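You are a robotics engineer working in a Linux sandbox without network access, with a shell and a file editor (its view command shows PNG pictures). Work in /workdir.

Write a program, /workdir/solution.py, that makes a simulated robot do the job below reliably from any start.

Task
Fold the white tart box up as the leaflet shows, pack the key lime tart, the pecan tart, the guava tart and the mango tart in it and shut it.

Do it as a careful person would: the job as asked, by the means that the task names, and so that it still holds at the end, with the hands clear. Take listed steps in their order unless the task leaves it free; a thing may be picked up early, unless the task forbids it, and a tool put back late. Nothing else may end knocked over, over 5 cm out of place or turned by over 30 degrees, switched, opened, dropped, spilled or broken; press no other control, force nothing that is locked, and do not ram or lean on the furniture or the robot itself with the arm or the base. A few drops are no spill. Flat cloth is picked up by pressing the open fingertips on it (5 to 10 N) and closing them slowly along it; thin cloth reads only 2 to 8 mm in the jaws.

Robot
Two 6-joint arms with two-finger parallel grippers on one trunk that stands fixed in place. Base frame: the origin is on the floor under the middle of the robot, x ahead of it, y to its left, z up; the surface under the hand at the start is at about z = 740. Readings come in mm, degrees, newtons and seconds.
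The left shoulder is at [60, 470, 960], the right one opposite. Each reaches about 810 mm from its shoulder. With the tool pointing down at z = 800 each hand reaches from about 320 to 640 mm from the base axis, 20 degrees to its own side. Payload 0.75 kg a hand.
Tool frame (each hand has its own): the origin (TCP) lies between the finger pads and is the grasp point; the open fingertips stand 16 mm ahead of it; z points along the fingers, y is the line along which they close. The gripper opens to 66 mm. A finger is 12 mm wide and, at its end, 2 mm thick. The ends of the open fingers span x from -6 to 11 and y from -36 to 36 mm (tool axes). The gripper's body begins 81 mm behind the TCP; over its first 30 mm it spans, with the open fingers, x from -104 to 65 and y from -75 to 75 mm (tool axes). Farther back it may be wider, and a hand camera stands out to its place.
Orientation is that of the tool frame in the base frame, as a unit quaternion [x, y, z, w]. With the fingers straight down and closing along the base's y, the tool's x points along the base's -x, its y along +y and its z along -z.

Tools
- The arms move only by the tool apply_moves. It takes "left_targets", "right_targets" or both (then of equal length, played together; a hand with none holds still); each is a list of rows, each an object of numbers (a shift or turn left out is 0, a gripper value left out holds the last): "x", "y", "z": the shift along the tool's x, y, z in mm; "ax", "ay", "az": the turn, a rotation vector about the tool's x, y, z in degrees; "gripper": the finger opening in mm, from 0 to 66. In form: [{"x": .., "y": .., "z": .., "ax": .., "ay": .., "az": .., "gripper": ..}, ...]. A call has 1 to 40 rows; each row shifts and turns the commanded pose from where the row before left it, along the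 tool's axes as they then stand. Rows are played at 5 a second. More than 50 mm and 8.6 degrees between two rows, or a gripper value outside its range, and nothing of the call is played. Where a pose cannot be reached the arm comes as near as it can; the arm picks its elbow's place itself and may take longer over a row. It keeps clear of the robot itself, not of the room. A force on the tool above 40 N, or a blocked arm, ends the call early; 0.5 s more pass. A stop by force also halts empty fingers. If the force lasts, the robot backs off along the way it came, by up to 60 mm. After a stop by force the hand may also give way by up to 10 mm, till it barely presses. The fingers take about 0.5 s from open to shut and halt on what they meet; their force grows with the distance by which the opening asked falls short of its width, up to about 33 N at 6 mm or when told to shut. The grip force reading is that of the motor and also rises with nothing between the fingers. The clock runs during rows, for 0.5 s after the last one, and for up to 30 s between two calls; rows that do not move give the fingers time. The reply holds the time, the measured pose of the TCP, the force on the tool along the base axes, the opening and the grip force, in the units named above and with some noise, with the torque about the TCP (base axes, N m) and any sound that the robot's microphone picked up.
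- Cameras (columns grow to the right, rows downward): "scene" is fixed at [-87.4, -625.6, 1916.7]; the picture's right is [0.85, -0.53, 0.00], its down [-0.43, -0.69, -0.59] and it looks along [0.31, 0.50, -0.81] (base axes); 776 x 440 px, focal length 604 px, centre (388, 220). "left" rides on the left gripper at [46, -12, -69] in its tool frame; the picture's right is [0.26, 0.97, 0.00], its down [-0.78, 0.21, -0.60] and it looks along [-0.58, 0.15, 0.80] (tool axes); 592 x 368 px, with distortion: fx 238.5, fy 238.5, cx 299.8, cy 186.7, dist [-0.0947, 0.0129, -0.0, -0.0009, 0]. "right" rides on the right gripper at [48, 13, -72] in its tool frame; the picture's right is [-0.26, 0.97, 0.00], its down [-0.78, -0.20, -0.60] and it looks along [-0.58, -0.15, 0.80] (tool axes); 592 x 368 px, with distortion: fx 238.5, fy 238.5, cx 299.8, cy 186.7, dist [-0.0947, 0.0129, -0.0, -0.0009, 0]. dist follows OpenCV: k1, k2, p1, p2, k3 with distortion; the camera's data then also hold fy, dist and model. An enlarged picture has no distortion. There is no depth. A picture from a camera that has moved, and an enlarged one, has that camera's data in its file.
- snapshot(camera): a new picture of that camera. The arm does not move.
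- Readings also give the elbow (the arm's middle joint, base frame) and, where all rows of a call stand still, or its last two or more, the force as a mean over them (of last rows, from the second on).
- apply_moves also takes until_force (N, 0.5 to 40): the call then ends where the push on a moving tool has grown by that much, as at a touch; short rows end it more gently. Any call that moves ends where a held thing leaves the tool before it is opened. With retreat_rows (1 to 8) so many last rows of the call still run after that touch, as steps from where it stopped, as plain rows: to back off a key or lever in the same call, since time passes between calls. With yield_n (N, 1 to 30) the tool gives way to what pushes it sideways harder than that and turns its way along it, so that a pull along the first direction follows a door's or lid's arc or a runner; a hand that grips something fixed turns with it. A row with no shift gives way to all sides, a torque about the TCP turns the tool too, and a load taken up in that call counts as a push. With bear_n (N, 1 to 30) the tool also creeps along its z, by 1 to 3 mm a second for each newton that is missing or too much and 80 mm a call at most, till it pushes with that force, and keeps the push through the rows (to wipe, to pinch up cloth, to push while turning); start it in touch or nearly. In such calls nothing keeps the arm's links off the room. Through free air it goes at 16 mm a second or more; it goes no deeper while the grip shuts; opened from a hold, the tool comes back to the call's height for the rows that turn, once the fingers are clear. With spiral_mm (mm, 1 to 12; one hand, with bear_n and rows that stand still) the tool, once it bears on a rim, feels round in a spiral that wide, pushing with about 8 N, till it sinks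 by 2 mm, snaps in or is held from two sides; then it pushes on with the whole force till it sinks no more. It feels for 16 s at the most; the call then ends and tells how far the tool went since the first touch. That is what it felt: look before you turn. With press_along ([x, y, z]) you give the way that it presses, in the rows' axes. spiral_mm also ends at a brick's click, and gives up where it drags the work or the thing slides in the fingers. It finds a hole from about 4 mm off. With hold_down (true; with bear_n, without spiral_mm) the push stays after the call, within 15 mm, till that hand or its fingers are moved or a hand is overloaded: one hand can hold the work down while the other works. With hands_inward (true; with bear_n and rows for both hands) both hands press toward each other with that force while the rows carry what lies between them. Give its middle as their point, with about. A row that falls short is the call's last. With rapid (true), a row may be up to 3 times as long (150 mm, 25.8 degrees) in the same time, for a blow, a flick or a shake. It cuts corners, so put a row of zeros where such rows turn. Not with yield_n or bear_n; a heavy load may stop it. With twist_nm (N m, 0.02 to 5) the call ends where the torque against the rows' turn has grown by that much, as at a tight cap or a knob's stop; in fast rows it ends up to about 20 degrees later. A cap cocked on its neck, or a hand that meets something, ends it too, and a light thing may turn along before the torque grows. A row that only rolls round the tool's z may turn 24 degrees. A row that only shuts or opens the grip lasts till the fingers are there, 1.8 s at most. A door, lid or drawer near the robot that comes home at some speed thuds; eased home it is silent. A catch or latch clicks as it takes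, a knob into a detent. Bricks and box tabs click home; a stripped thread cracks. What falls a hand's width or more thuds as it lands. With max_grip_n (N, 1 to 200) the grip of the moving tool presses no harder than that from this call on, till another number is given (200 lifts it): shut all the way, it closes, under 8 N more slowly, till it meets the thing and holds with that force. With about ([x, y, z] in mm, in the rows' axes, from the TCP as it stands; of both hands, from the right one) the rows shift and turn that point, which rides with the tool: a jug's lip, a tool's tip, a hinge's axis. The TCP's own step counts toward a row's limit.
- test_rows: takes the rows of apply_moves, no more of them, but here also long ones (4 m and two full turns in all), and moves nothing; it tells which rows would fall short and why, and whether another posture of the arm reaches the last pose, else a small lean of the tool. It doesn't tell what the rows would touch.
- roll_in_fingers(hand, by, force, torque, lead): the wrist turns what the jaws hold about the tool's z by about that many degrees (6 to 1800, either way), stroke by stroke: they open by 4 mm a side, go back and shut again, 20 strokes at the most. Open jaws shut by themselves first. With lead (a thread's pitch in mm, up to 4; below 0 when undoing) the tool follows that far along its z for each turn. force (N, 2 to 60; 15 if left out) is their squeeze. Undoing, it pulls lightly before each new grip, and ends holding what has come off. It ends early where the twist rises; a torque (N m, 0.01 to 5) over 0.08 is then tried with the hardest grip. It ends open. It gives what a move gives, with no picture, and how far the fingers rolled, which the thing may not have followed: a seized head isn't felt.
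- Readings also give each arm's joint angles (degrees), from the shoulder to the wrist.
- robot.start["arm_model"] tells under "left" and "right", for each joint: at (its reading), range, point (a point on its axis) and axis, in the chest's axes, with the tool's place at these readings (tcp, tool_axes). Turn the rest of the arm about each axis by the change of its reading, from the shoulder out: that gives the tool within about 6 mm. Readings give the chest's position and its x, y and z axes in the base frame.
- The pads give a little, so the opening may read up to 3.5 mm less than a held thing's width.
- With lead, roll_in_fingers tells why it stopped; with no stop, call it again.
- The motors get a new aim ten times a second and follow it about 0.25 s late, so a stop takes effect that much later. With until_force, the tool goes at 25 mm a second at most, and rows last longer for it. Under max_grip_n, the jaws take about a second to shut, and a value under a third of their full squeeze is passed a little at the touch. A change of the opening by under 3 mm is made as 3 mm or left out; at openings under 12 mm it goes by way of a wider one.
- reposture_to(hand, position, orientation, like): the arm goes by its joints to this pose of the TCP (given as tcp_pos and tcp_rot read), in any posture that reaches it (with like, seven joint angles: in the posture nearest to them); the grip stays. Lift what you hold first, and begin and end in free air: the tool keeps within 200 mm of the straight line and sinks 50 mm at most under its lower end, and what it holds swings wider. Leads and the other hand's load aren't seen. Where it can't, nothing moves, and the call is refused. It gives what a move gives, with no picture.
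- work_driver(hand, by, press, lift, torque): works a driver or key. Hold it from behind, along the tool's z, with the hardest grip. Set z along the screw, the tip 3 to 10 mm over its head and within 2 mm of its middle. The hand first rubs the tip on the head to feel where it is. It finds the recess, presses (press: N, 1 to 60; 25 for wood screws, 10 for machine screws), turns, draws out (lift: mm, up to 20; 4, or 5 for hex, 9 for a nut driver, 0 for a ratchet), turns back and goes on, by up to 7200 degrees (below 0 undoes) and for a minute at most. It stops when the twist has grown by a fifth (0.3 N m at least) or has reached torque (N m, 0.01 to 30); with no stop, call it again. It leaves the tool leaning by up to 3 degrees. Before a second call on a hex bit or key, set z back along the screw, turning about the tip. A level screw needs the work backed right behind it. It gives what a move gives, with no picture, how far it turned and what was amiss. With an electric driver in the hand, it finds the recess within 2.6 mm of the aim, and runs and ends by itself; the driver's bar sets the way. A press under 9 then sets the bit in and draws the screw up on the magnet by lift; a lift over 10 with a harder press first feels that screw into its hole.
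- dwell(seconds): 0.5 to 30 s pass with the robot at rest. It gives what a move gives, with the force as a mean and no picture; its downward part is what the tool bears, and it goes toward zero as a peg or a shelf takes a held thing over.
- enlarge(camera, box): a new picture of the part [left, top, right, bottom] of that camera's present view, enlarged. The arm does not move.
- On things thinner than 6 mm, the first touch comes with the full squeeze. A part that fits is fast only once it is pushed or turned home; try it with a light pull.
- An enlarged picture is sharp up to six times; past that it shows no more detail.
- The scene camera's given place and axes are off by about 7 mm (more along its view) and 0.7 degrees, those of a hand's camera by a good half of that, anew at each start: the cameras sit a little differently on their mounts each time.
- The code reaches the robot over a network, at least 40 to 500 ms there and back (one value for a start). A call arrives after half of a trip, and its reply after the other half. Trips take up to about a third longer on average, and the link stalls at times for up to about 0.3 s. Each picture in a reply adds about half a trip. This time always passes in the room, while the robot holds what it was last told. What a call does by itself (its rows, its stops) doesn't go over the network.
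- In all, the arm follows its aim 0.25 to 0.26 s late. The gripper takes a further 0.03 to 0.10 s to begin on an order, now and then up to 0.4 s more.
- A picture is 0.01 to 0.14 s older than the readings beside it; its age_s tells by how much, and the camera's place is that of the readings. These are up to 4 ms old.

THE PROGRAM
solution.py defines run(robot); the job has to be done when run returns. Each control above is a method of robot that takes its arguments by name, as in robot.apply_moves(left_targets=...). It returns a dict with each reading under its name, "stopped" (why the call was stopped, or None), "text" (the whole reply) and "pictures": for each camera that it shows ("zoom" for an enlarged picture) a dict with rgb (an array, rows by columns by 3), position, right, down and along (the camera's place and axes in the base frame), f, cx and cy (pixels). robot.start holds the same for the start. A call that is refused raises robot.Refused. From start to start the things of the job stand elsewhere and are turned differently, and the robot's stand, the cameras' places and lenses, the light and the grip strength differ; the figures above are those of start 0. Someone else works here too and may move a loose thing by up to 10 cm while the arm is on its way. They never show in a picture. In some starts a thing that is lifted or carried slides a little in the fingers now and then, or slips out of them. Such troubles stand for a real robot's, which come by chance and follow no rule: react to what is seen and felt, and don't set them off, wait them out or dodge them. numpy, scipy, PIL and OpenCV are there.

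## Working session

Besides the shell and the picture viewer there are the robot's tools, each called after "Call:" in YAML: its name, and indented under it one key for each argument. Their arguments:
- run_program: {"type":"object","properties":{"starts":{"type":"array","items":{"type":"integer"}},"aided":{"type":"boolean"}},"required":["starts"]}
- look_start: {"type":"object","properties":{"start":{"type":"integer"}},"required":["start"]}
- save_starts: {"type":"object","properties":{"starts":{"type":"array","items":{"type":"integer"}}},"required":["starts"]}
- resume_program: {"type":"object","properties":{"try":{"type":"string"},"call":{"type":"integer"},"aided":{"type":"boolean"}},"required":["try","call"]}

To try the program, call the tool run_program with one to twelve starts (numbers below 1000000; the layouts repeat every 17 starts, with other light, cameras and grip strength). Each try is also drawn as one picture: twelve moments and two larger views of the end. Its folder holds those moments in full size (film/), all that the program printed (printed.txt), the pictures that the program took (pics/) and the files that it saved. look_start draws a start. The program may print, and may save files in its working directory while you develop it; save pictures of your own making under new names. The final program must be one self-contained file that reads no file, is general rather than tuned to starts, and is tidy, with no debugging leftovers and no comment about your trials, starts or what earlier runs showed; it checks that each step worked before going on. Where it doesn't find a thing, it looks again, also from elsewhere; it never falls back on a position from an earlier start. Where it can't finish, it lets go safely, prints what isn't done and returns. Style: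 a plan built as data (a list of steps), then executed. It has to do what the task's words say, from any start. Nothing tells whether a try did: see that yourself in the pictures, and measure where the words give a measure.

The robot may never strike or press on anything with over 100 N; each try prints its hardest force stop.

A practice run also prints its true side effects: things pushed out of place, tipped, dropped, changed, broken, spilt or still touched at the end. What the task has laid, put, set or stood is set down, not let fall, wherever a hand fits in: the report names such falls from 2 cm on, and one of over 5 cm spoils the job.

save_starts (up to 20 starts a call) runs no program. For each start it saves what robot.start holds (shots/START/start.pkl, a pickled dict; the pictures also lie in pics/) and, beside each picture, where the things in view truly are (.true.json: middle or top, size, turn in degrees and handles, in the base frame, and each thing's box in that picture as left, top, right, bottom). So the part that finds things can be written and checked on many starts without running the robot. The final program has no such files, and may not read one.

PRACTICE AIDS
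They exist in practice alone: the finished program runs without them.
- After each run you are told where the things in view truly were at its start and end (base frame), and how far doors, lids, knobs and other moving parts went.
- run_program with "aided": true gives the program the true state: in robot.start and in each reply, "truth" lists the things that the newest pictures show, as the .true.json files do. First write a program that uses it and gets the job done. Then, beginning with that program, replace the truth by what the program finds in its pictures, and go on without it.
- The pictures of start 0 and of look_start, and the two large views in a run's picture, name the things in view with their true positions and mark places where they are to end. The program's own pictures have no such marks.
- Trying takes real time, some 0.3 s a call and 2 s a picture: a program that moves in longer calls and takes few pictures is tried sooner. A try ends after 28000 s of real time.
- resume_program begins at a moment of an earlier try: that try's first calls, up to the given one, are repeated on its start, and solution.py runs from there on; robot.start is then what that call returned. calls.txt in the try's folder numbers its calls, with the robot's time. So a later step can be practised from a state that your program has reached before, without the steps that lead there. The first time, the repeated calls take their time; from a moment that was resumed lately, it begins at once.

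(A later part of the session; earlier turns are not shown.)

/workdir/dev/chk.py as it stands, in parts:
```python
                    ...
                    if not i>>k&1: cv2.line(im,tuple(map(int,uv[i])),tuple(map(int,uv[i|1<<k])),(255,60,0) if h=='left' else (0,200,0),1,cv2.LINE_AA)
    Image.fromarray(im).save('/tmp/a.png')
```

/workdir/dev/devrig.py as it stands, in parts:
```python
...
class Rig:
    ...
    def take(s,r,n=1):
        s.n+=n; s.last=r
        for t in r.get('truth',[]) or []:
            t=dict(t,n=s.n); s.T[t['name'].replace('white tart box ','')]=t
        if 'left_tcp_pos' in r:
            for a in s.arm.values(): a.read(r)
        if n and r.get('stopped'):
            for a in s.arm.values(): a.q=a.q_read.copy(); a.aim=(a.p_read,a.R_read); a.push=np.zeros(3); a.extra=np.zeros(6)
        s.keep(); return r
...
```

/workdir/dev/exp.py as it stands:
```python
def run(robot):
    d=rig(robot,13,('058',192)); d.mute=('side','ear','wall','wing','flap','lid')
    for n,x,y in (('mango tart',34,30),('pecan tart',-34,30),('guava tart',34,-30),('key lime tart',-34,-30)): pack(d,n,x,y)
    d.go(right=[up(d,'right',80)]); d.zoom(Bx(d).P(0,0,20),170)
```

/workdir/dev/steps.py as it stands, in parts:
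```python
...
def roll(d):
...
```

```bash
mkdir -p /workdir/src; cd /workdir; cat > src/a_kin.py <<'E'
"""Folds the tart box, packs the four tarts in it and shuts it.

The hand cameras fit a hinged model of the card to its edges; the flat blank also serves to calibrate both arms.
The job is the list PLAN at the end. Each step builds a script of moves in the box's own axes, has the box put where
that script fits, plays it and is checked by camera. Units: mm, degrees, newtons.
"""
import itertools
import re
from collections import namedtuple

import cv2
import numpy as np
from scipy.optimize import least_squares
from scipy.spatial.transform import Rotation

SIDES = ('left', 'right')
X, Y, Z = np.eye(3)
TABLE = 740.
TIP = 16.


class Trouble(Exception):
    """A step didn't go as planned."""


class Unreachable(Trouble):
    pass


class Slipped(Trouble):
    pass


# ---------------------------------------------------------------- geometry

def unit(v):
    v = np.asarray(v, float)
    return v / np.linalg.norm(v)


def cs(degrees):
    return np.cos(np.radians(degrees)), np.sin(np.radians(degrees))


def wrap(degrees, period=360):
    return (degrees + period / 2) % period - period / 2


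def rot(axis, degrees):
    (x, y, z), (c, s) = unit(axis), cs(degrees)
    d = 1 - c
    return np.array([[c + d * x * x, d * x * y - s * z, d * x * z + s * y],
                     [d * x * y + s * z, c + d * y * y, d * y * z - s * x],
                     [d * x * z - s * y, d * y * z + s * x, c + d * z * z]])


def rotvec(R):
    return np.degrees(Rotation.from_matrix(R).as_rotvec())


def turn(v):
    return cv2.Rodrigues(np.radians(np.asarray(v, float)))[0]


def frame(z, y):
    z = unit(z)
    y = unit(np.asarray(y, float) - z * (z @ y))
    return np.column_stack([np.cross(y, z), y, z])


def leaning(lean_x, lean_y, closing):
    """A tool whose fingers point so many degrees from straight down toward x and y."""
    lean = np.hypot(lean_x, lean_y)
    c, s = cs(lean)
    return frame(np.r_[np.array([lean_x, lean_y]) * s / max(lean, 1e-9), -c], closing)


def placed(state):
    """Turn and origin of a thing that lies on the table at state's x, y and yaw."""
    return rot(Z, state['yaw']), np.array([state['x'], state['y'], TABLE])


def spot(state):
    return np.array([state['x'], state['y']])


class Solid(namedtuple('Solid', 'R origin boxes')):
    """Boxes, each a low and a high corner, in axes of their own."""

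    def points(self, count=3):
        grid = np.array(list(itertools.product(np.linspace(0, 1, count), repeat=3)))
        low, high = self.boxes[:, :1], self.boxes[:, 1:]
        return (low + grid * (high - low)).reshape(-1, 3) @ self.R.T + self.origin

    def distance(self, points):
        local = (points - self.origin) @ self.R
        d = np.abs(local[:, None] - self.boxes.mean(1)) - (self.boxes[:, 1] - self.boxes[:, 0]) / 2
        return (np.linalg.norm(np.maximum(d, 0), axis=2) + np.minimum(d.max(2), 0)).min()

    def blocks(self, eye, rays):
        start, rays = (eye - self.origin) @ self.R, rays @ self.R
        ends = (self.boxes - start)[None] / np.where(rays == 0, 1e-9, rays)[:, None, None]
        enter, leave = ends.min(2).max(2), ends.max(2).min(2)
        return ((enter < leave) & (enter > 0)).any(1)


def solid(R, origin, *boxes):
    return Solid(R, np.asarray(origin, float), np.array(boxes, float))


# ---------------------------------------------------------------- the arms

SHOULDER = np.array([60., -470, 960])
UPPER, FORE, WRIST = np.array([60., 0, 300]), 300., 199.8
LIMITS = np.array([[-175, 175], [-104, 70], [2, 178], [-175, 175], [-105, 126], [-175, 175]], float)
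STRAIGHT = np.array([[0, 0, 1.], [0, 1, 0], [-1, 0, 0]])
MIRROR = np.diag([1., -1, 1])
PLATE = solid(np.eye(3), (0, 0, 0), ((-240, -640, 833), (163, 640, 890)))
SAG = np.array([0, -0.125, -0.05, 0, 0, 0])
FRICTION = np.array([0.16, 1.05, 0.38, 0.13, 0.14, 0.17])
STIFFNESS = np.array([130, 190, 280, 60, 130, 30.])


def links(side, q):
    """Tool pose, joint axes and points on them; the left arm is the mirror image of the right."""
    R1 = rot(Z, q[0])
    elbow = SHOULDER + R1 @ rot(Y, q[1]) @ UPPER
    R3 = R1 @ rot(Y, q[1] + q[2] - 90)
    wrist = elbow + R3[:, 0] * FORE
    R4 = R3 @ rot(X, q[3])
    R6 = R4 @ rot(Y, q[4]) @ rot(X, q[5])
    p, R = wrist + R6[:, 0] * WRIST, R6 @ STRAIGHT
    axes = np.array([Z, R1[:, 1], R1[:, 1], R3[:, 0], R4[:, 1], R6[:, 0]])
    points = np.array([SHOULDER, SHOULDER, elbow, wrist, wrist, wrist])
    if side == 'left':
        return MIRROR @ p, MIRROR @ R @ MIRROR, -axes @ MIRROR, points @ MIRROR
    return p, R, axes, points


def forward(side, q):
    return links(side, q)[:2]


def inverse(side, p, R, near):
    if side == 'left':
        p, R = MIRROR @ p, MIRROR @ R @ MIRROR
    R6 = R @ STRAIGHT.T
    w = p - R6[:, 0] * WRIST - SHOULDER
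    d, upper = np.linalg.norm(w), np.linalg.norm(UPPER)
    if not 100 < d < upper + FORE - 0.5:
        raise Unreachable(f'the {side} hand cannot reach that far')
    rise = np.degrees(np.arcsin(w[2] / d))
    a = np.degrees(np.arccos((upper ** 2 + d * d - FORE ** 2) / (2 * upper * d)))
    b = np.degrees(np.arccos((FORE ** 2 + d * d - upper ** 2) / (2 * FORE * d)))
    q1 = np.degrees(np.arctan2(w[1], w[0]))
    q2 = 90 - rise - a - np.degrees(np.arctan2(UPPER[0], UPPER[2]))
    M = (rot(Z, q1) @ rot(Y, b - rise)).T @ R6
    wrist = np.degrees([np.arctan2(M[1, 0], -M[2, 0]), np.arccos(np.clip(M[0, 0], -1, 1)), np.arctan2(M[0, 1], M[0, 2])])
    q = np.r_[q1, q2, b - rise + 90 - q2, wrist]
    both = [near + wrap(v - near) for v in (q, q + [0, 0, 0, 180, -2 * q[4], 180])]
    return min(both, key=lambda v: np.abs(v - near).sum())


def hand_solid(side, tip, R, width):
    s, w = (-1 if side == 'left' else 1), width / 2
    boxes = [((-36, -50, -112), (36, 50, -81)), ((-20, -75, -112), (20, 75, -81)), ((-104, -25, -130), (-30, 25, -85)),
             ((36, 13 * s - 14, -88), (65, 13 * s + 14, -58)), ((-38, -32, -230), (32, 32, -112))]
    for z0, z1, x0, x1, thick in ((6, 16, -5, 10, 6), (-10, 6, -8, 13, 13), (-30, -10, -12, 16, 21), (-81, -30, -20, 22, 38)):
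        boxes += [((x0, w, z0), (x1, w + thick, z1)), ((x0, -w - thick, z0), (x1, -w, z1))]
    return solid(R, tip - TIP * R[:, 2], *boxes)


Aim = namedtuple('Aim', 'tip R grip push', defaults=(None, np.zeros(3)))


class Arm:
    """One arm. It tracks its commanded pose and leads it ahead of the wanted one against weight, friction and load."""

    def __init__(self, side, start):
        self.side = side
        self.errors = np.zeros(15)  # joint offsets, shift of the arm, shift and turn of the camera on its mount
        self.read(start)
        camera = start['pictures'][side]
        self.mount = self.R_read.T @ (camera['position'] - self.p_read), self.R_read.T @ camera_axes(camera)
        self.q, self.push = self.q_read, np.zeros(3)
        self.way, self.friction = np.array([0, 0.35, 0, 0, 0, 0]), FRICTION.copy()
        self.doubt = np.array([np.diag([f * f, f * f / 9]) for f in FRICTION])
        self.command = forward(side, self.q + self.lead(self.q, self.way, self.push))

    def read(self, reply):
        s = self.side
        self.p_read, self.R_read = np.array(reply[s + '_tcp_pos'], float), Rotation.from_quat(reply[s + '_tcp_rot']).as_matrix()
        self.q_read = self.finer(np.array(reply[s + '_joint angles'], float)[[0, 1, 3, 4, 5, 6]], self.p_read, self.R_read)
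        self.width = reply[s + '_width']

    def finer(self, q, p, R):
        """The joint angles that go with a pose, which is read more finely than they are."""
        try:
            fine = inverse(self.side, p, R, q)
        except Unreachable:
            return q
        return fine if np.abs(fine - q).max() < 1 else q

    def tip(self, q=None, errors=None):
        e = self.errors if errors is None else errors
        p, R = forward(self.side, (self.q if q is None else q) + e[:6])
        return p + e[6:9] + TIP * R[:, 2], R

    def camera(self, q, errors=None):
        e = self.errors if errors is None else errors
        tip, R = self.tip(q, e)
        return tip + R @ (self.mount[0] + e[9:12] - TIP * Z), R @ turn(e[12:]) @ self.mount[1]

    def joints(self, aim, near=None):
        """Joint angles for a pose; with none to be near, those with the wrist unwound."""
        near = np.array([0, 0, 90, 0, 60, 0.]) if near is None else near
        offsets = self.errors[:6]
        q = inverse(self.side, aim.tip - self.errors[6:9] - TIP * aim.R[:, 2], aim.R, near + offsets) - offsets
        if np.any(q < LIMITS[:, 0] + 2) or np.any(q > LIMITS[:, 1] - 2):
            raise Unreachable(f'a joint of the {self.side} arm would pass its limit')
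        return q

    def solids(self, q=None, width=None):
        q = self.q if q is None else q
        elbow, wrist = links(self.side, q)[3][2:4]
        forearm = solid(frame(wrist - elbow, np.cross(Z, wrist - elbow)), elbow, ((-32, -32, -30), (32, 32, FORE + 30)))
        return [hand_solid(self.side, *self.tip(q), self.width if width is None else width), forearm]

    def lead(self, q, way, push):
        p, R, axes, points = links(self.side, q)
        weight = np.zeros(6)
        for last, mass, centre in ((2, 0.8, points[1:3].mean(0)), (4, 0.9, points[2:4].mean(0)), (6, 1., points[3] + R[:, 2] * 80)):
            weight[:last] += (axes * np.cross(centre - points, -Z * mass * 9.81e-3)).sum(1)[:last]
        friction = self.friction + [0, 0.07 * (weight[1] - 7.3), 0, 0, 0, 0]
        load = np.cross(axes, p + TIP * R[:, 2] - points) @ push / 1000
        return SAG * weight + friction * way + np.degrees(load / STIFFNESS)

    def path(self, aims, step, spin):
        """Fills in one aim a row."""
        (tip, R), push, out = self.tip(), self.push, []
        for aim in aims:
            shift, v, more = aim.tip - tip, rotvec(R.T @ aim.R), aim.push - push
            n = max(1, int(np.ceil(max(np.linalg.norm(shift) / step, np.linalg.norm(v) / spin, np.linalg.norm(more) / 4) - 1e-6)))
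            out += [Aim(tip + shift * k / n, R @ turn(v * k / n), aim.grip, push + more * k / n) for k in range(1, n + 1)]
            tip, R, push = aim.tip, aim.R, aim.push
        return out

    def rows(self, path):
        """The rows of a path, each with the state that it leaves the arm in."""
        q, way, (p, R), out = self.q, self.way, self.command, []
        for aim in path:
            new = self.joints(aim, q)
            q, way = new, np.clip(way + (new - q) / 0.06, -1, 1)
            p1, R1 = forward(self.side, q + self.lead(q, way, aim.push))
            row = dict(zip(('x', 'y', 'z', 'ax', 'ay', 'az'), map(float, np.r_[R.T @ (p1 - p), rotvec(R.T @ R1)])))
            if aim.grip is not None:
                row['gripper'] = float(aim.grip)
            p, R = p1, R1
            out.append((row, (q, way, aim.push, (p, R))))
        return out

    def learn(self):
        """After a move through free air, shares each joint's miss between its command and its friction (a Kalman step)."""
        H = np.column_stack([np.ones(6), -self.way])
        self.doubt[:, 0, 0] += (0.15 * FRICTION) ** 2
        spread = np.einsum('jab,jb->ja', self.doubt, H)
        gain = spread * ((np.abs(self.way) > 0.99) / ((spread * H).sum(1) + (0.1 * FRICTION + 0.04) ** 2))[:, None]
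        self.doubt -= gain[:, :, None] * spread[:, None]
        change = gain * np.clip(self.q_read - self.q, -1.5, 1.5)[:, None]
        self.friction = np.clip(self.friction + change[:, 1], 0.3 * FRICTION, 2 * FRICTION)
        self.command = forward(self.side, inverse(self.side, *self.command, self.q) + change[:, 0])

    def reset(self):
        """After a stop, the commanded pose is the measured one."""
        self.command, self.push = (self.p_read, self.R_read), np.zeros(3)
        self.doubt[:, 0, 0] += (0.3 * FRICTION) ** 2


class Rig:
    """Both arms and their cameras."""

    def __init__(self, robot):
        self.robot = robot
        self.arms = {side: Arm(side, robot.start) for side in SIDES}
        self.heard = ''

    def call(self, name, **arguments):
        try:
            reply = getattr(self.robot, name)(**arguments)
        except self.robot.Refused as refusal:
            raise Trouble(f'refused: {refusal}')
        if 'left_tcp_pos' in reply:
            for arm in self.arms.values():
                arm.read(reply)
        self.heard += ' '.join(re.findall(r'heard:.*', reply.get('text') or ''))
        return reply

    def go(self, aims, step=25., spin=5., free=False, carrying=False, squeeze=None):
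        """Plays a list of aims for one hand or for each of both. Fingers that lose touch count only when carrying."""
        options = {} if squeeze is None else {'max_grip_n': squeeze}
        for slower in 0.7 ** np.arange(6):
            paths = {side: self.arms[side].path(some, step * slower, spin * slower) for side, some in aims.items()}
            count = max(map(len, paths.values()))
            paths = {side: path + path[-1:] * (count - len(path)) for side, path in paths.items()}
            rows = {side: self.arms[side].rows(path) for side, path in paths.items()}
            sizes = np.array([list(row.values())[:6] for some in rows.values() for row, _ in some]).reshape(-1, 2, 3)
            if np.all(np.linalg.norm(sizes, axis=2) < (49, 8.4)):
                break
        for first in range(0, count, 40):
            part = {side: some[first:first + 40] for side, some in rows.items()}
            reply = self.call('apply_moves', **{side + '_targets': [row for row, _ in some] for side, some in part.items()}, **options)
            why = reply['stopped'] or next(iter(re.findall(r'.*out of reach.*', reply['text'])), None)
            row = re.search(r'row (\d+)', why or '')
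            done = min(int(row.group(1)) if row else 40, count - first)
            for side, some in part.items():
                arm = self.arms[side]
                arm.q, arm.way, arm.push, arm.command = some[done - 1][1]
            if why:
                rest = {side: path[first + done - 1:] for side, path in paths.items()}
                return self.after_stop(why, rest, free, carrying)
        if free:
            for side in aims:
                self.arms[side].learn()

    def after_stop(self, why, rest, free, carrying):
        pressing = {side: [Aim(*arm.tip(), push=arm.push)] for side, arm in self.arms.items() if side not in rest and arm.push.any()}
        for arm in self.arms.values():
            arm.reset()
        lost_touch = 'left the tool' in why
        if lost_touch and not carrying:
            if pressing:
                self.go(pressing)
            return self.go(rest, 45, 8, free)
        for arm in self.arms.values():
            arm.q = arm.q_read
        raise (Slipped if lost_touch else Trouble)(why)

    def stay(self, side, rows, grip=None, **options):
        arm = self.arms[side]
        self.go({side: [Aim(*arm.tip(), grip, arm.push)] * rows}, **options)

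    def view(self, side):
        arm, picture = self.arms[side], self.call('snapshot', camera=side)['pictures'][side]
        R = camera_axes(picture) @ arm.mount[1].T
        q = arm.finer(arm.q_read, picture['position'] - R @ arm.mount[0], R)
        other = self.arms[SIDES[side == 'left']]
        return View(picture, arm, q, [arm.solids(q)[0], PLATE] + other.solids(other.q_read))
E
cat > src/b_vision.py <<'E'


# ---------------------------------------------------------------- pictures

def camera_axes(picture):
    return turn(rotvec(np.column_stack([picture[k] for k in ('right', 'down', 'along')])))


# What makes a thing stand out from its surroundings, given red, green and blue.
FEATURES = {'card': lambda r, g, b: (g + b - r) / 2,
            'pastry': lambda r, g, b: g - b,
            'not table': lambda r, g, b: 100 * np.clip(1 - (r - g) / (0.35 * r + 10), 0, 1)}
FLOOR = 12.
DIRECTIONS = 16


class View:
    """A picture from a hand camera, and which of its pixels the robot leaves open."""

    def __init__(self, picture, arm, q, in_the_way):
        self.rgb = np.asarray(picture['rgb'], np.float32)
        self.side, self.q = arm.side, q
        self.p, self.R = arm.camera(q)
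        self.f = np.array([picture['f'], picture.get('fy', picture['f'])], float)
        self.c = np.array([picture['cx'], picture['cy']], float) - 0.5
        self.dist = np.array(picture.get('dist', np.zeros(5)), float)
        self.maps = {}
        height, width = self.rgb.shape[:2]
        grid = np.stack(np.meshgrid(np.arange(2, width, 4.), np.arange(2, height, 4.)), -1)
        rays = self.rays(grid.reshape(-1, 2))
        hidden = np.any([s.blocks(self.p, rays) for s in in_the_way], 0).reshape(grid.shape[:2]).astype(np.uint8)
        self.open = 1 - cv2.resize(cv2.dilate(hidden, np.ones((3, 3))), (width, height), interpolation=cv2.INTER_NEAREST)
        self.open[:4] = self.open[-4:] = self.open[:, :4] = self.open[:, -4:] = 0

    def pixels(self, local):
        z = np.maximum(local[..., 2], 1e-3)
        x, y = local[..., 0] / z, local[..., 1] / z
        k1, k2, p1, p2, k3 = self.dist
        r = np.minimum(x * x + y * y, 6.)
        k = 1 + r * (k1 + r * (k2 + r * k3))
        bent = [x * k + 2 * p1 * x * y + p2 * (r + 2 * x * x), y * k + p1 * (r + 2 * y * y) + 2 * p2 * x * y]
        return np.stack(bent, -1) * self.f + self.c

    def project(self, points, pose=None):
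        p, R = pose or (self.p, self.R)
        return self.pixels((points - p) @ R)

    def edges(self, points, tangents, pose=None):
        """Where an outline that runs anticlockwise lies in the picture, and its outward normals there."""
        uv = self.project(points, pose)
        t = self.project(points + tangents, pose) - uv
        return uv, t[..., ::-1] * [-1, 1] / (np.linalg.norm(t, axis=-1, keepdims=True) + 1e-9)

    def rays(self, uv):
        guess = np.clip((uv - self.c) / self.f, -3, 3)
        for _ in range(8):
            local = np.column_stack([guess, np.ones(len(guess))])
            guess = np.clip(guess + (uv - self.pixels(local)) / self.f, -3, 3)
        return local @ self.R.T

    def cells(self, uv):
        height, width = self.open.shape
        return np.clip(uv[..., 1] + 0.5, 0, height - 1).astype(int), np.clip(uv[..., 0] + 0.5, 0, width - 1).astype(int)

    def shows(self, uv):
        return self.open[self.cells(uv)] > 0

    def feature(self, name):
        if name not in self.maps:
            self.maps[name] = np.maximum(FEATURES[name](*cv2.split(cv2.GaussianBlur(self.rgb, (0, 0), 0.6))), 0)
        return self.maps[name]

    def votes(self, name, radius):
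        """For each direction and pixel: how much it speaks for an edge there, within a radius, where the feature ends."""
        if (name, radius) not in self.maps:
            F = self.feature(name)
            gx, gy = cv2.Sobel(F, cv2.CV_32F, 1, 0) / 8, cv2.Sobel(F, cv2.CV_32F, 0, 1) / 8
            drop = 3 * np.hypot(gx, gy) / (cv2.dilate(F, np.ones((5, 5))) + FLOOR)
            strength = np.clip((drop - 0.25) / 0.3, 0, 1) * self.open
            heading = np.degrees(np.arctan2(-gy, -gx))
            disc = cv2.getStructuringElement(cv2.MORPH_ELLIPSE, (2 * radius + 1,) * 2)
            maps = [cv2.dilate(strength * (np.abs(wrap(heading - k * 360 / DIRECTIONS)) < 24), disc) for k in range(DIRECTIONS)]
            self.maps[name, radius] = np.array([(cv2.GaussianBlur(m, (0, 0), 0.6 * radius) - 0.35) * self.open for m in maps], np.float16)
        return self.maps[name, radius]

    def score(self, name, radius, points, tangents):
        uv, n = self.edges(points, tangents)
        k = np.rint(np.arctan2(n[..., 1], n[..., 0]) * DIRECTIONS / (2 * np.pi)).astype(int) % DIRECTIONS
        return self.votes(name, radius)[(k,) + self.cells(uv)].sum(-1, dtype=float)

    def match(self, name, uv, normals, reach):
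        """Searches along each normal for the place where the feature ends: whether it is there, and the place."""
        s = np.arange(-reach - 3, reach + 3.01, 0.5)
        line = np.clip(uv[:, None] + normals[:, None] * s[:, None], -99, 9999).astype(np.float32)
        F = cv2.remap(self.feature(name), line[..., 0], line[..., 1], cv2.INTER_LINEAR)
        k, rows = np.arange(6, len(s) - 6), np.arange(len(uv))[:, None]
        drop = (F[:, k - 3] - F[:, k + 3]) * self.shows(line[:, k])
        relative = drop / (F[:, k - 3] + FLOOR)
        best = (np.sqrt(np.maximum(drop * relative, 0)) * (relative > 0.3) * (1 - 0.5 * np.abs(s[k]) / reach)).argmax(1)
        near = k[best][:, None] + np.arange(-4, 5)
        weight = np.maximum(F[rows, near - 1] - F[rows, near + 1], 0) ** 2 + 1e-9
        offset = (weight * s[near]).sum(1) / weight.sum(1)
        return relative[rows[:, 0], best] > 0.3, uv + normals * offset[:, None]


# ---------------------------------------------------------------- the things

def along_outline(corners, spacing):
    """Evenly spaced points on a closed outline, with its direction at each."""
    corners, points, tangents = np.array(corners, float), [], []
    for a, b in zip(corners, np.roll(corners, -1, 0)):
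        count = int(round(np.linalg.norm(b - a) / spacing))
        points += [a + (b - a) * (k + 0.5) / count for k in range(count)]
        tangents += [unit(b - a)] * count
    return np.array(points), np.array(tangents)


class Outline:
    """A rigid thing, known by an outline that runs anticlockwise as the cameras see it."""

    def __init__(self, feature, corners, spacing):
        self.feature = feature
        self.points, self.tangents = along_outline(corners, spacing)

    def choose(self, view, state):
        return np.arange(len(self.points))

    def place(self, state, chosen):
        R, origin = placed(state)
        return self.points[chosen] @ R.T + origin, self.tangents[chosen] @ R.T


TART = Outline('pastry', [(24.6 * cs(a)[0], 24.6 * cs(a)[1], 22) for a in range(0, 360, 10)], 4)
TIN = Outline('not table', [(85, -85, 5), (85, 85, 5), (-85, 85, 5), (-85, -85, 5)], 8)
LEAFLET = Outline('card', [(0, 212, 1), (0, -212, 1), (146, -212, 267), (146, 212, 267)], 10)


def leaflet_solids(state):
    R, origin = placed(state)
    return [solid(R @ rot(Y, 28.7), origin, ((0, -213, 0), (30, 213, 305))), solid(R, origin, ((0, -213, 0), (195, 213, 8)))]


def tin_solids(state):
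    return [solid(*placed(state), ((-85, -85, 0), (85, 85, 8)), ((-70, -70, 0), (70, 70, 25)))]


CARD = 3.


def box_panels():
    """name: (parent, a point on the crease, its axis, outline), in the flat blank's axes: x across, y toward the lid."""
    def both(*half):
        return list(half) + [(-x, y) for x, y in half[::-1]]
    panels = {'base': (None, None, None, both((91.4, -83.2), (91.4, 79.8))),
              'front': ('base', (0, -83.2), -X, both((92.6, -136.2), (92.6, -83.2))),
              'rim': ('front', (0, -136.2), -X, both((88.4, -143.1), (88.4, -136.2))),
              'inner': ('rim', (0, -143.1), -X, both((32.8, -192.7), (34.8, -195.6), (65.8, -195.6), (67.8, -192.7),
                                                     (85.6, -192.7), (88.4, -143.1))),
              'back': ('base', (0, 79.8), X, both((91.2, 79.8), (91.2, 132.9))),
              'lid': ('back', (0, 132.9), X, both((87.3, 132.9), (87.3, 286))),
              'flap': ('lid', (0, 286), X, both((82, 286), (70.3, 331.2)))}
    for s in (1, -1):
        def own(*points):
            return [(s * x, y) for x, y in points[::s]]
        panels['side', s] = ('base', (s * 91.4, 0), -s * Y, own((91.4, -80.2), (144.2, -80.2), (144.2, 76.6), (91.4, 76.6)))
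        panels['ear', s, -1] = (('side', s), (0, -80), -X, own((94.7, -138.7), (132, -138.7), (142, -119), (142, -80), (94.7, -80)))
        panels['ear', s, 1] = (('side', s), (0, 76.4), X, own((94.7, 76.4), (142, 76.4), (142, 116.7), (132.3, 136.7), (94.7, 136.7)))
        panels['wing', s] = ('lid', (s * 86.8, 0), -s * Y, own((86.8, 139.3), (97.7, 142.6), (104.5, 147.5), (114, 159), (122.3, 172),
                                                               (131.1, 188.4), (131.1, 262), (86.8, 278.8)))
    return panels


class Card:
    """The box: panels on creases. Its state holds x, y, yaw and, under each panel's name, the angle of its crease."""
    feature = 'card'

    def __init__(self):
        self.panels = box_panels()
        self.names = list(self.panels)
        self.labels = np.full((1200, 640), -1, np.int16)
        samples = []
        for k, (*_, corners) in enumerate(self.panels.values()):
            cv2.fillPoly(self.labels, [np.rint((np.array(corners) + (160, 220)) * 32).astype(np.int32)], k, shift=4)
            points, tangents = along_outline([c + (0,) for c in corners], 5)
            samples.append((np.full(len(points), k), points, tangents))
        self.panel, self.points, self.tangents = map(np.concatenate, zip(*samples))
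        self.cut = self.label(self.points + 1.2 * np.cross(self.tangents, Z)) < 0

    def label(self, points):
        return self.labels[np.clip(np.rint((points[..., 1] + 220) * 2), 0, 1199).astype(int),
                           np.clip(np.rint((points[..., 0] + 160) * 2), 0, 639).astype(int)]

    def beyond(self, crease):
        """The panels that turn with a crease."""
        out = [crease]
        for name, (parent, *_) in self.panels.items():
            if parent in out:
                out.append(name)
        return out

    def fold(self, state):
        """For each panel, the turn and shift that take it from the flat blank to where it is."""
        out = {'base': placed(state)}
        for name, (parent, point, axis, _) in self.panels.items():
            if parent:
                (R, origin), Q, hinge = out[parent], rot(axis, state.get(name, 0.)), np.r_[point, CARD / 2]
                out[name] = R @ Q, origin + R @ (hinge - Q @ hinge)
        return map(np.array, zip(*out.values()))

    def solids(self, state):
        return [solid(R, origin, (np.r_[np.min(panel[3], 0), 0], np.r_[np.max(panel[3], 0), CARD]))
                for R, origin, panel in zip(*self.fold(state), self.panels.values())]

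    def choose(self, view, state):
        """The stretches of edge that should stand out in a view: against the table, or by their brown cut."""
        R, origin = self.fold(state)
        eye = np.einsum('kji,kj->ki', R, view.p - origin)
        above = eye[self.panel, 2] > CARD / 2
        chosen = np.column_stack([np.arange(len(above)), above])
        points, tangents = self.place(state, chosen)
        uv, n = view.edges(points, tangents)

        def first_panel(pixels):
            rays = np.einsum('kji,nj->kni', R, view.rays(pixels))
            faces = np.where(eye[:, 2] > CARD / 2, CARD, 0)
            depth = (faces - eye[:, 2])[:, None] / np.where(rays[..., 2] == 0, 1e-9, rays[..., 2])
            hit = (self.label(eye[:, None] + rays * depth[..., None]) == np.arange(len(R))[:, None]) & (depth > 0)
            depth = np.where(hit, depth, np.inf)
            return depth.argmin(0), depth.min(0)
        inside, depth_inside = first_panel(uv - 2 * n)
        depth_outside = first_panel(uv + 4 * n)[1]
        other_face = self.place(state, np.column_stack([chosen[:, 0], ~above]))[0]
        cut_shows = self.cut & (((view.project(other_face) - uv) * n).sum(1) > 1.5)
        behind = depth_outside > (points - view.p) @ view.R[:, 2] + 6
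        return chosen[(inside == self.panel) & np.isfinite(depth_inside) & (np.isinf(depth_outside) | cut_shows & behind)]

    def place(self, state, chosen):
        (R, origin), (index, above) = self.fold(state), chosen.T
        k = self.panel[index]
        points = np.einsum('nij,nj->ni', R[k], self.points[index] + np.outer(above, CARD * Z)) + origin[k]
        return points, np.einsum('nij,nj->ni', R[k], self.tangents[index]) * (2 * above - 1)[:, None]

    def among(self, chosen, names):
        return np.isin(self.panel[chosen[:, 0]], [self.names.index(name) for name in names])


BOX = Card()


# ---------------------------------------------------------------- finding them

def radius_for(view, state, step):
    return int(np.clip(0.6 * step * view.f[0] / np.linalg.norm(view.p - placed(state)[1]) + 1, 2, 12))


def score_places(thing, views, state, spread, step, yaws, most=160):
    """Scores a grid of places round a state: (scores, their x and y, their yaw)."""
    axes = [np.arange(-(reach // step), reach // step + 1) * step for reach in spread]
    places = spot(state) + np.stack(np.meshgrid(*axes), -1).reshape(-1, 2)
    shifts = np.column_stack([places, np.zeros(len(places))])[:, None]
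    scores = np.zeros((len(yaws), len(places)))
    for view in views:
        chosen = thing.choose(view, state)
        chosen = chosen[::len(chosen) // most + 1]
        for k, yaw in enumerate(yaws):
            points, tangents = thing.place({**state, 'x': 0, 'y': 0, 'yaw': yaw}, chosen)
            scores[k] += view.score(thing.feature, radius_for(view, state, step), points + shifts, tangents)
    return scores, places


def search(thing, views, state, spread, step, turns):
    yaws = state['yaw'] + np.asarray(turns, float)
    scores, places = score_places(thing, views, state, spread, step, yaws)
    k, j = np.unravel_index(scores.argmax(), scores.shape)
    return {**state, 'x': places[j, 0], 'y': places[j, 1], 'yaw': wrap(yaws[k])}


def search_creases(views, state, ranges):
    """Tries every mix of the given angles for some creases."""
    panels = [name for crease in ranges for name in BOX.beyond(crease)]

    def score(trial):
        chosen = [BOX.choose(view, trial) for view in views]
        return sum(view.score('card', 3, *BOX.place(trial, some[BOX.among(some, panels)])) for view, some in zip(views, chosen))
    return max(({**state, **dict(zip(ranges, angles))} for angles in itertools.product(*ranges.values())), key=score)


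Match = namedtuple('Match', 'view chosen found uv normals')
Fit = namedtuple('Fit', 'state share count matches')


def refine(thing, views, state, doubts, slack=(1., 0.2), reaches=(8, 5, 3, 2)):
    """Pulls the outline onto the edges in the pictures. doubts: how far each value may be off; slack: each camera."""
    scale = np.r_[list(doubts.values()), np.tile(np.repeat(slack, 3), len(views))]

    def unpack(z):
        x = z * scale
        poses = [(view.p + e[:3], turn(e[3:]) @ view.R) for view, e in zip(views, x[len(doubts):].reshape(-1, 6))]
        return {**state, **{name: state.get(name, 0.) + change for name, change in zip(doubts, x)}}, poses

    def misses(z):
        now, poses = unpack(z)
        return [((m.view.project(thing.place(now, m.chosen)[0], pose) - m.uv) * m.normals).sum(1) for m, pose in zip(matches, poses)]

    def residuals(z, noise):
        miss = np.concatenate([some[m.found] for some, m in zip(misses(z), matches)]) / noise
        return np.r_[0.5 * np.sign(miss) * np.sqrt(np.log1p(miss ** 2)), z]

    z = np.zeros(len(scale))
    for reach in reaches:
        (now, poses), matches = unpack(z), []
        for view, pose in zip(views, poses):
            chosen = thing.choose(view, now)
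            uv, normals = view.edges(*thing.place(now, chosen), pose)
            shown = view.shows(uv)
            if shown.any():
                matches.append(Match(view, chosen[shown], *view.match(thing.feature, uv[shown], normals[shown], reach), normals[shown]))
            else:
                matches.append(Match(view, chosen[shown], shown[shown], uv[shown], normals[shown]))
        z = least_squares(residuals, z, args=(reach / 4,), max_nfev=12, xtol=1e-3, ftol=1e-3).x
    matches = [m._replace(found=m.found & (np.abs(miss) < 1.3)) for m, miss in zip(matches, misses(z))]
    found = np.concatenate([m.found for m in matches])
    return Fit(unpack(z)[0], found.sum() / max(len(found), 1), found.sum(), matches)


def support(fit, panels):
    """How many of the edge points of some panels were found, and what share of those looked for."""
    found = np.concatenate([m.found[BOX.among(m.chosen, panels)] for m in fit.matches])
    return found.sum(), found.sum() / max(len(found), 1)


def find_tarts(view, around, spread):
    """The tarts that a view shows round a place, best first."""
    (scores,), places = score_places(TART, [view], {**around, 'yaw': 0}, spread, 4, [0])
    tarts = []
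    while scores.max() > 4 and len(tarts) < 6:
        x, y = places[scores.argmax()]
        scores[np.linalg.norm(places - (x, y), axis=1) < 38] = 0
        fit = refine(TART, [view], {'x': x, 'y': y, 'yaw': 0}, {'x': 10, 'y': 10}, (0.01, 0.01), (6, 4))
        match = fit.matches[0]
        uv = view.project(TART.place(fit.state, match.chosen)[0])
        on_rim = np.linalg.norm(uv - match.uv, axis=1) < 2.2 * view.f[0] / np.linalg.norm(view.p - placed(fit.state)[1]) + 0.7
        if on_rim.sum() >= 18 and on_rim.mean() > 0.7:
            tarts.append({**fit.state, 'flavour': flavour(view, fit.state), 'seen': on_rim.sum() / len(TART.points)})
    return tarts


# The red and green of each filling, as shares of the crust's.
FILLINGS = {'key lime': (0.75, 1.1), 'pecan': (0.32, 0.2), 'guava': (0.78, 0.18), 'mango': (1.03, 0.8)}


def flavour(view, tart):
    def colours(radii, z):
        ring = [(r * cs(a)[0], r * cs(a)[1], z) for r in radii for a in range(0, 360, 8)]
        uv = view.project(placed(tart)[1] + np.array(ring))
        return view.rgb[view.cells(uv)][view.shows(uv), :2]
    filling, crust = colours((11, 13, 15), 21), colours((22,), 23)
    if len(filling) < 20 or len(crust) < 10:
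        return None
    shares = np.percentile(filling, 25, axis=0) / np.percentile(crust, 60, axis=0)
    return min(FILLINGS, key=lambda name: np.linalg.norm(shares - FILLINGS[name]))


ERROR_SIZES = np.repeat([3., 3, 15, 3.5, 0.4], 3)


def calibrate(arms, sightings):
    """Fits each arm's errors, and the places of the flat blank, to its edges as seen from many poses.

    sightings: for each place where the blank lay, its state and the matches made there."""
    def unpack(z):
        errors = dict(zip(SIDES, z[:30].reshape(2, 15) * ERROR_SIZES))
        return errors, [{**state, 'x': state['x'] + x, 'y': state['y'] + y, 'yaw': state['yaw'] + yaw}
                        for (state, _), (x, y, yaw) in zip(sightings, z[30:].reshape(-1, 3) * (100, 100, 20))]

    def residuals(z):
        (errors, states), out = unpack(z), [z]
        for state, seen in zip(states, edges):
            R, origin = placed(state)
            for view, points, uv, normals in seen:
                pose = arms[view.side].camera(view.q, errors[view.side])
                out.append(((view.project(points @ R.T + origin, pose) - uv) * normals).sum(1) * 3 / np.sqrt(len(uv)))
        return np.concatenate(out)

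    edges = [[(m.view, BOX.place({'x': 0, 'y': 0, 'yaw': 0}, m.chosen[m.found])[0] - TABLE * Z, m.uv[m.found], m.normals[m.found])
              for m in matches] for _, matches in sightings]
    start = np.concatenate([arms[side].errors / ERROR_SIZES for side in SIDES] + [np.zeros(3 * len(sightings))])
    errors, states = unpack(least_squares(residuals, start, max_nfev=15, ftol=1e-4).x)
    for side in SIDES:
        arms[side].errors = errors[side]
    for (state, _), new in zip(sightings, states):
        state.update(new)
E
```

```text
(no output)
```

```bash
cd /workdir; python3 - <<'E'
import re
s=open('src/a_kin.py').read()
old=s[s.index("    def points(self, count=3):"):s.index("    def distance(self, points):")]
s=s.replace(old,'''    def points(self):
        return edge_points(self.boxes.tobytes()) @ self.R.T + self.origin

''')
s=s.replace('''class Solid(namedtuple''','''@functools.lru_cache(maxsize=None)
def edge_points(boxes):
    """Points along the edges of some boxes."""
    out = []
    for low, high in np.frombuffer(boxes).reshape(-1, 2, 3):
        for k in range(3):
            axes = [(a, b) for a, b in zip(low, high)]
            axes[k] = np.linspace(low[k], high[k], int((high[k] - low[k]) / 20) + 2)
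            out += itertools.product(*axes)
    return np.unique(out, axis=0)


class Solid(namedtuple''')
s=s.replace("import itertools\n","import functools\nimport itertools\n")
s=s.replace("s, w = (-1 if side == 'left' else 1), width / 2","s, w = (-1 if side == 'left' else 1), round(width / 2)")
s=s.replace('''    return Solid(R, np.asarray(origin, float), np.array(boxes, float))
''','''    return Solid(R, np.asarray(origin, float), np.array(boxes, float))


def gap(some, others):
    """The least distance between two groups of solids."""
    points = [np.concatenate([s.points() for s in group]) for group in (others, some)]
    return min(s.distance(p) for group, p in zip((some, others), points) for s in group)
''')
open('src/a_kin.py','w').write(s)
E
cat > dev/env.py <<'E'
import glob,pickle,json,sys,time,os
exec(''.join(open(f).read() for f in sorted(glob.glob('/workdir/src/*.py'))))
np.set_printoptions(precision=1,suppress=True,linewidth=190)
class Fixed:
    side='scene'
    def __init__(s,pic): s.pose=np.array(pic['position'],float),camera_axes(pic)
    def camera(s,q): return s.pose
def fmt(st): return ' '.join(f"{k if isinstance(k,str) else k[0]+''.join('+' if v>0 else '-' for v in k[1:])}={v:.1f}" for k,v in st.items() if isinstance(v,(int,float,np.floating)))
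def truths(s):
    T={}
    for c in ('scene','left','right'):
        for t in json.load(open(f'/workdir/shots/{s}/pics/000_{c}.true.json'))['things']: T[t['name'].replace('white tart box ','')]=t
    return T
def draw(view,items,k=1):
    im=np.ascontiguousarray(view.rgb[:,:,::-1].astype(np.uint8)); im[view.open==0]=im[view.open==0]//2+np.array([60,0,0],np.uint8)
    im=cv2.resize(im,None,fx=k,fy=k)
    for thing,st in items:
        ch=thing.choose(view,st); uv,n=view.edges(*thing.place(st,ch)); ok=view.shows(uv)
        if not ok.any(): continue
        f,m=view.match(thing.feature,uv[ok],n[ok],2)
        for p,g in zip(uv[ok],f&(np.linalg.norm(m-uv[ok],axis=1)<1.5)): cv2.circle(im,tuple(np.rint((p+.5)*k-.5).astype(int).tolist()),1,(0,255,0) if g else (255,0,255),-1)
    return im
def sheet(ims,cols,fn='/tmp/a.png',scale=1):
    ims=[cv2.resize(i,None,fx=scale,fy=scale,interpolation=cv2.INTER_AREA) for i in ims]; ims+=[ims[0]*0]*(-len(ims)%cols)
    cv2.imwrite(fn,np.vstack([np.hstack(ims[i:i+cols]) for i in range(0,len(ims),cols)]))
E
cat > /tmp/t1.py <<'E'
exec(open('/workdir/dev/env.py').read())
L={}
for s in range(17):
    t=time.time(); pic=pickle.load(open(f'/workdir/shots/{s}/start.pkl','rb'))['pictures']['scene']; v=View(pic,Fixed(pic),None,[PLATE]); T=truths(s)
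    b=search(BOX,[v],dict(x=380,y=200,yaw=0),(170,260),12,np.r_[-30:31:4,150:211:4]); f=refine(BOX,[v],b,dict(x=10,y=10,yaw=4)); t1=time.time()-t
    l=search(LEAFLET,[v],dict(x=600,y=200,yaw=0),(170,300),12,np.r_[-36:37:3]); g=refine(LEAFLET,[v],l,dict(x=10,y=10,yaw=4))
    i=T['inside']; e=np.array(i['top'][:2])-spot(f.state); st=dict(x=g.state['x']+e[0],y=g.state['y']+e[1],yaw=g.state['yaw'])
    tin=T.get('small baking tin',dict(centre=[450,-280],yaw=0))
    L[s]=dict(box=dict(x=i['top'][0],y=i['top'][1],yaw=i['yaw']),leaflet=st,tin=dict(x=tin['centre'][0],y=tin['centre'][1],yaw=tin['yaw']))
    R,o=placed(st); print(s,fmt(f.state),f'{f.share:.2f}',e,f'{t1:.1f}s | leaflet',fmt(st),f'{g.share:.2f}',(o-212*R[:,1])[:2],(o+212*R[:,1])[:2])
pickle.dump(L,open('/workdir/dev/layouts.pkl','wb'))
E
python3 /tmp/t1.py
```

```text
0 x=315.4 y=82.2 yaw=-15.8 0.67 [-15.4  12.8] 0.9s | leaflet x=611.6 y=212.6 yaw=0.5 0.67 [613.4   0.6] [609.8 424.6]
1 x=322.3 y=132.8 yaw=-11.7 0.98 [11.7 -3.8] 0.9s | leaflet x=610.9 y=46.4 yaw=-5.1 0.61 [ 592.2 -164.8] [629.5 257.6]
2 x=284.2 y=144.2 yaw=9.9 0.99 [10.8  5.8] 0.8s | leaflet x=610.9 y=114.0 yaw=-11.2 0.69 [569.9 -94. ] [652.  321.9]
3 x=302.1 y=47.4 yaw=19.9 0.97 [8.9 5.6] 0.8s | leaflet x=539.2 y=57.7 yaw=-9.0 0.49 [ 505.9 -151.7] [572.5 267.1]
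4 x=425.4 y=152.6 yaw=-7.1 0.87 [-0.4 -5.6] 0.7s | leaflet x=688.8 y=234.9 yaw=11.7 0.54 [731.7  27.3] [645.9 442.6]
5 x=390.0 y=228.6 yaw=8.5 0.93 [-29.   20.4] 0.7s | leaflet x=606.2 y=261.1 yaw=4.1 0.46 [621.4  49.6] [591.  472.5]
6 x=405.1 y=72.4 yaw=1.1 0.77 [11.9  5.6] 0.7s | leaflet x=637.0 y=277.0 yaw=9.5 0.40 [672.1  67.9] [601.9 486. ]
7 x=306.6 y=226.5 yaw=12.3 1.00 [5.4 4.5] 0.7s | leaflet x=625.0 y=344.1 yaw=3.0 0.71 [636.3 132.4] [613.7 555.8]
8 x=416.2 y=139.5 yaw=-166.6 1.00 [-6.2  2.5] 0.7s | leaflet x=671.3 y=20.2 yaw=-2.7 0.56 [ 661.2 -191.6] [681.5 232. ]
9 x=405.1 y=87.9 yaw=15.6 0.86 [22.9  5.1] 0.9s | leaflet x=625.5 y=59.4 yaw=-7.3 0.46 [ 598.7 -150.9] [652.3 269.7]
10 x=305.4 y=126.6 yaw=-21.1 0.86 [-2.4  5.4] 0.7s | leaflet x=597.8 y=139.8 yaw=3.0 0.62 [608.7 -71.9] [586.9 351.5]
11 x=297.2 y=150.9 yaw=-10.7 0.89 [4.8 6.1] 0.7s | leaflet x=519.5 y=208.2 yaw=-12.4 0.68 [473.9   1.2] [565.  415.3]
12 x=315.4 y=148.2 yaw=10.9 0.97 [  3.6 -11.2] 0.8s | leaflet x=626.1 y=281.4 yaw=-8.7 0.55 [594.1  71.8] [658.1 490.9]
13 x=400.8 y=74.6 yaw=-7.3 0.98 [ 9.2 -0.6] 0.7s | leaflet x=690.4 y=234.9 yaw=-4.7 0.58 [673.   23.6] [707.9 446.2]
14 x=493.7 y=278.7 yaw=3.4 0.98 [  8.3 -12.7] 0.7s | leaflet x=683.2 y=331.7 yaw=-5.7 0.71 [662.2 120.7] [704.2 542.6]
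15 x=333.9 y=292.0 yaw=-155.8 0.90 [-0.9 -2. ] 0.9s | leaflet x=544.3 y=322.5 yaw=16.6 0.59 [604.8 119.3] [483.8 525.7]
16 x=411.0 y=365.6 yaw=16.8 0.98 [5.  1.4] 0.7s | leaflet x=645.9 y=244.8 yaw=-2.9 0.74 [635.  33.] [656.8 456.5]
```

```bash
cd /workdir; for r in 042 043; do echo == $r; sed -n '/^def run/,$p' runs/${r}_start13/solution.py; cut -c1-230 runs/${r}_start13/printed.txt | head -22; done
```

```text
== 042
def run(robot):
    d=rig(robot,13,('040',25)); d.hush=True; b=Bx(d)
    d.go(left=[(b.P(-100,90,100),b.T((5,-5),(1,0,0)))],free=True)
    hold(d,'right',20,-30,above=60)
    side(d,-1); d.show()
    d.go(right=[up(d,'right',60)],quiet=True)
    d.call('snapshot',camera='scene'); b=Bx(d); d.show()
    d.go(right=[(b.P(-10,-170,60),None)],quiet=True)
    carry(d,'left',1,(345,120),0,y0=20)
    d.call('snapshot',camera='scene'); b=Bx(d)
    hold(d,'right',-45,-170,above=60,force=12)
    ear(d,'left',1,1,t0=-16)
    ear(d,'left',-1,1,flip=-1,t0=-16)
    ear(d,'left',1,-1,lean=15,t0=-16)
    d.call('snapshot',camera='scene'); b=Bx(d)
    d.go(left=[(b.P(40,120,100),b.T((0,-5),(0,1,0)))],right=[up(d,'right',20),(b.P(-90,-150,80),b.T((0,5),(-1,0,0)))],quiet=True)
    swing(d,'left',b.P(0,175,90),b.T((0,-25),(1,0,0)))
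    hold(d,'left',0,170,R=b.T((0,-25),(1,0,0)),above=60,force=12)
    ear(d,'right',-1,-1,t0=-12,flip=-1)
    d.go(right=[(b.P(-40,-150,90),None)],left=[up(d,'left',90)],quiet=True)
    d.call('snapshot',camera='scene'); d.show()
#34 t=88.0 L [-107.6   47.5   26.9] e=[ 1.3  4.  -3.6] F=[-5.8  2.9 -7.3] w=65.9 | box 405,98,0 -1 t0 ls=23.5 rfe=-32.9 rbe=-30.1 rs=89.6
#37 t=101.1 L [-25.1  47.2  25.8] e=[ 2.2  2.2 -2. ] F=[-5.8  2.3 15.3] w=65.9 | box 406,99,0 -1 t0 ls=159.6 lfe=-73.9 lbe=-73.9 rfe=-32.9 rbe=-30.1 rs=89.6
#38 t=105.1 L [-87.7  45.6  84. ] e=[ 0.2  2.1 -0.8] F=[-0.9  0.2 -5.5] w=65.8 R [ 22.  -22.9   5.8] e=[ 4.8 -0.7 -2.3] F=[-1.5 -4.6 29.6] w=65.9 | box 406,99,0 -1 t0 ls=92.7 lfe=-39.8 lbe=-39.8 rfe=-32.9 rbe=-30.1 rs=89.6
#40 t=None L [-83.   49.6  84.9] e=[0.4 1.4 0.1] F=[-0.2  0.6 -4.9] w=65.8 R [ 25.1 -18.4  66.6] e=[ 2.8 -1.7 -1.6] F=[ 2.4  1.3 -3.3] w=65.9 | box 401,93,1 -1 t0 ls=92.6 lfe=-39.8 lbe=-39.8 rfe=-32.9 rbe=-30.1 rs=89.6
#53 t=141.3 L [73.6 39.5 33.1] e=[-0.3 -0.5 -1.7] F=[-5.8  4.3  0.4] w=2.1 | box 344,116,2 0 t0 ls=92.4 lfe=-39.8 iw=0.7 fw=-1.0 wt=0.4 bw=-0.3 rfe=-32.9 rbe=152.8 rs=88.2
#60 t=166.0 L [-70.7  34.1  34. ] e=[-0.7 -0.8 -0.8] F=[ 0.5 -0.1  0.3] w=2.1 | box 344,117,1 1 t0 ls=87.8 lfe=-39.8 lbe=152.7 iw=0.7 fw=-1.1 wt=0.3 rfe=-32.9 rbe=88.8 rs=88.5
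#67 t=190.3 L [ 73.1 -48.5  35.4] e=[-1.1 -2.3  0.6] F=[ 5.1 -6.6 -4.8] w=3.5 | box 342,117,4 1 t0 ls=88.4 lfe=-39.8 lbe=88.8 iw=1.8 fw=-2.5 wt=1.0 bw=-1.0 rfe=146.3 rbe=88.8 rs=85.1
STOP None ["right hand out of reach, approached as far as the arm can: row 3 (row 3: the arm would meet the robot's body; short by 7.0 mm and 0.0 degrees)"]
STOP stopped in row 6 (right hand): the force on the tool passed its limit at 40 N (the readings are from after the stop); the commanded pose is now the measured one []
#79 t=226.8 R [-113.  -125.7   43.2] e=[-0.  -0.1 -0.1] F=[0.  0.3 0.2] w=13.9 | box 354,122,1 5 t0 ls=79.3 lfe=-26.7 lbe=88.7 fw=0.3 rbe=88.6
#83 t=None L [ -2.2 157.1 104.8] e=[5.3 2.  8. ] F=[-2.   0.6 -5.5] w=65.9 R [ -51.4 -149.    97. ] e=[0.7 4.4 7. ] F=[ 4.2  9.1 -1.4] w=19.9 | box 349,124,1 3 t0 lfe=-31.2 lbe=88.6 rfe=85.5 rbe=88.6
== 043
def run(robot):
    d=rig(robot,13,('042',40)); d.hush=True; b=Bx(d)
    d.go(right=[(b.P(-10,-170,60),None)],quiet=True)
    carry(d,'left',1,(352,135),0,y0=20)
    d.call('snapshot',camera='scene'); b=Bx(d)
    tip_hold(d,'right',-35,-175,b.T((0,35),(0,1,0)),10)
    ear(d,'left',1,1)
    ear(d,'left',-1,1,flip=-1)
    ear(d,'left',1,-1,lean=12)
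    tip_hold(d,'right',60,-175,b.T((0,35),(0,1,0)),10,30)
    ear(d,'left',-1,-1,flip=-1)
    d.go(right=[up(d,'right',15),(b.P(0,-200,80),None)],left=[up(d,'left',30),(b.P(0,30,110),None)],quiet=True)
    d.call('snapshot',camera='scene'); d.show()
#54 t=144.4 L [74.6 41.5 33.4] e=[-0.1  1.  -1.4] F=[-6.5  6.   1.7] w=2.1 | box 352,132,1 0 t0 ls=92.4 lfe=-39.8 rfe=-32.9 rbe=153.1 rs=89.0
#61 t=169.4 L [-71.2  35.2  34.3] e=[-0.2  0.1 -0.6] F=[ 3.1 -4.5 -0.4] w=2.1 | box 352,132,1 0 t0 ls=88.2 lfe=-39.8 lbe=152.9 iw=0.4 fw=-0.7 rfe=-32.9 rbe=89.0 rs=89.2
#68 t=194.4 L [ 73.7 -47.3  32.9] e=[-0.7 -2.3 -1.9] F=[  9.1 -11.1   1.5] w=2.7 | box 351,132,1 1 t0 ls=88.6 lfe=-39.8 lbe=89.0 rfe=148.2 rbe=89.0 rs=86.9
#78 t=223.7 L [-71.7 -39.5  32.6] e=[-0.2  0.1 -2.2] F=[ 3.4 -5.2 -4.7] w=2.1 | box 349,133,2 1 t1 ls=88.2 lfe=153.4 lbe=89.0 iw=0.5 bw=-1.2 rfe=86.7 rbe=89.0 rs=88.5
#82 t=None L [  2.9  29.7 109.6] e=[-0.8  1.2 -0.4] F=[ 6.8 -6.  -1.6] w=20.2 R [   1.5 -201.    80.1] e=[-0.3  0.5  0.1] F=[ 4.6  4.4 -4.1] w=0.0 | box 349,132,1 1 t0 ls=88.4 lfe=89.3 lbe=89.0 fw=-0.3 rfe=86.7 rbe=89.0 rs=88.5
```

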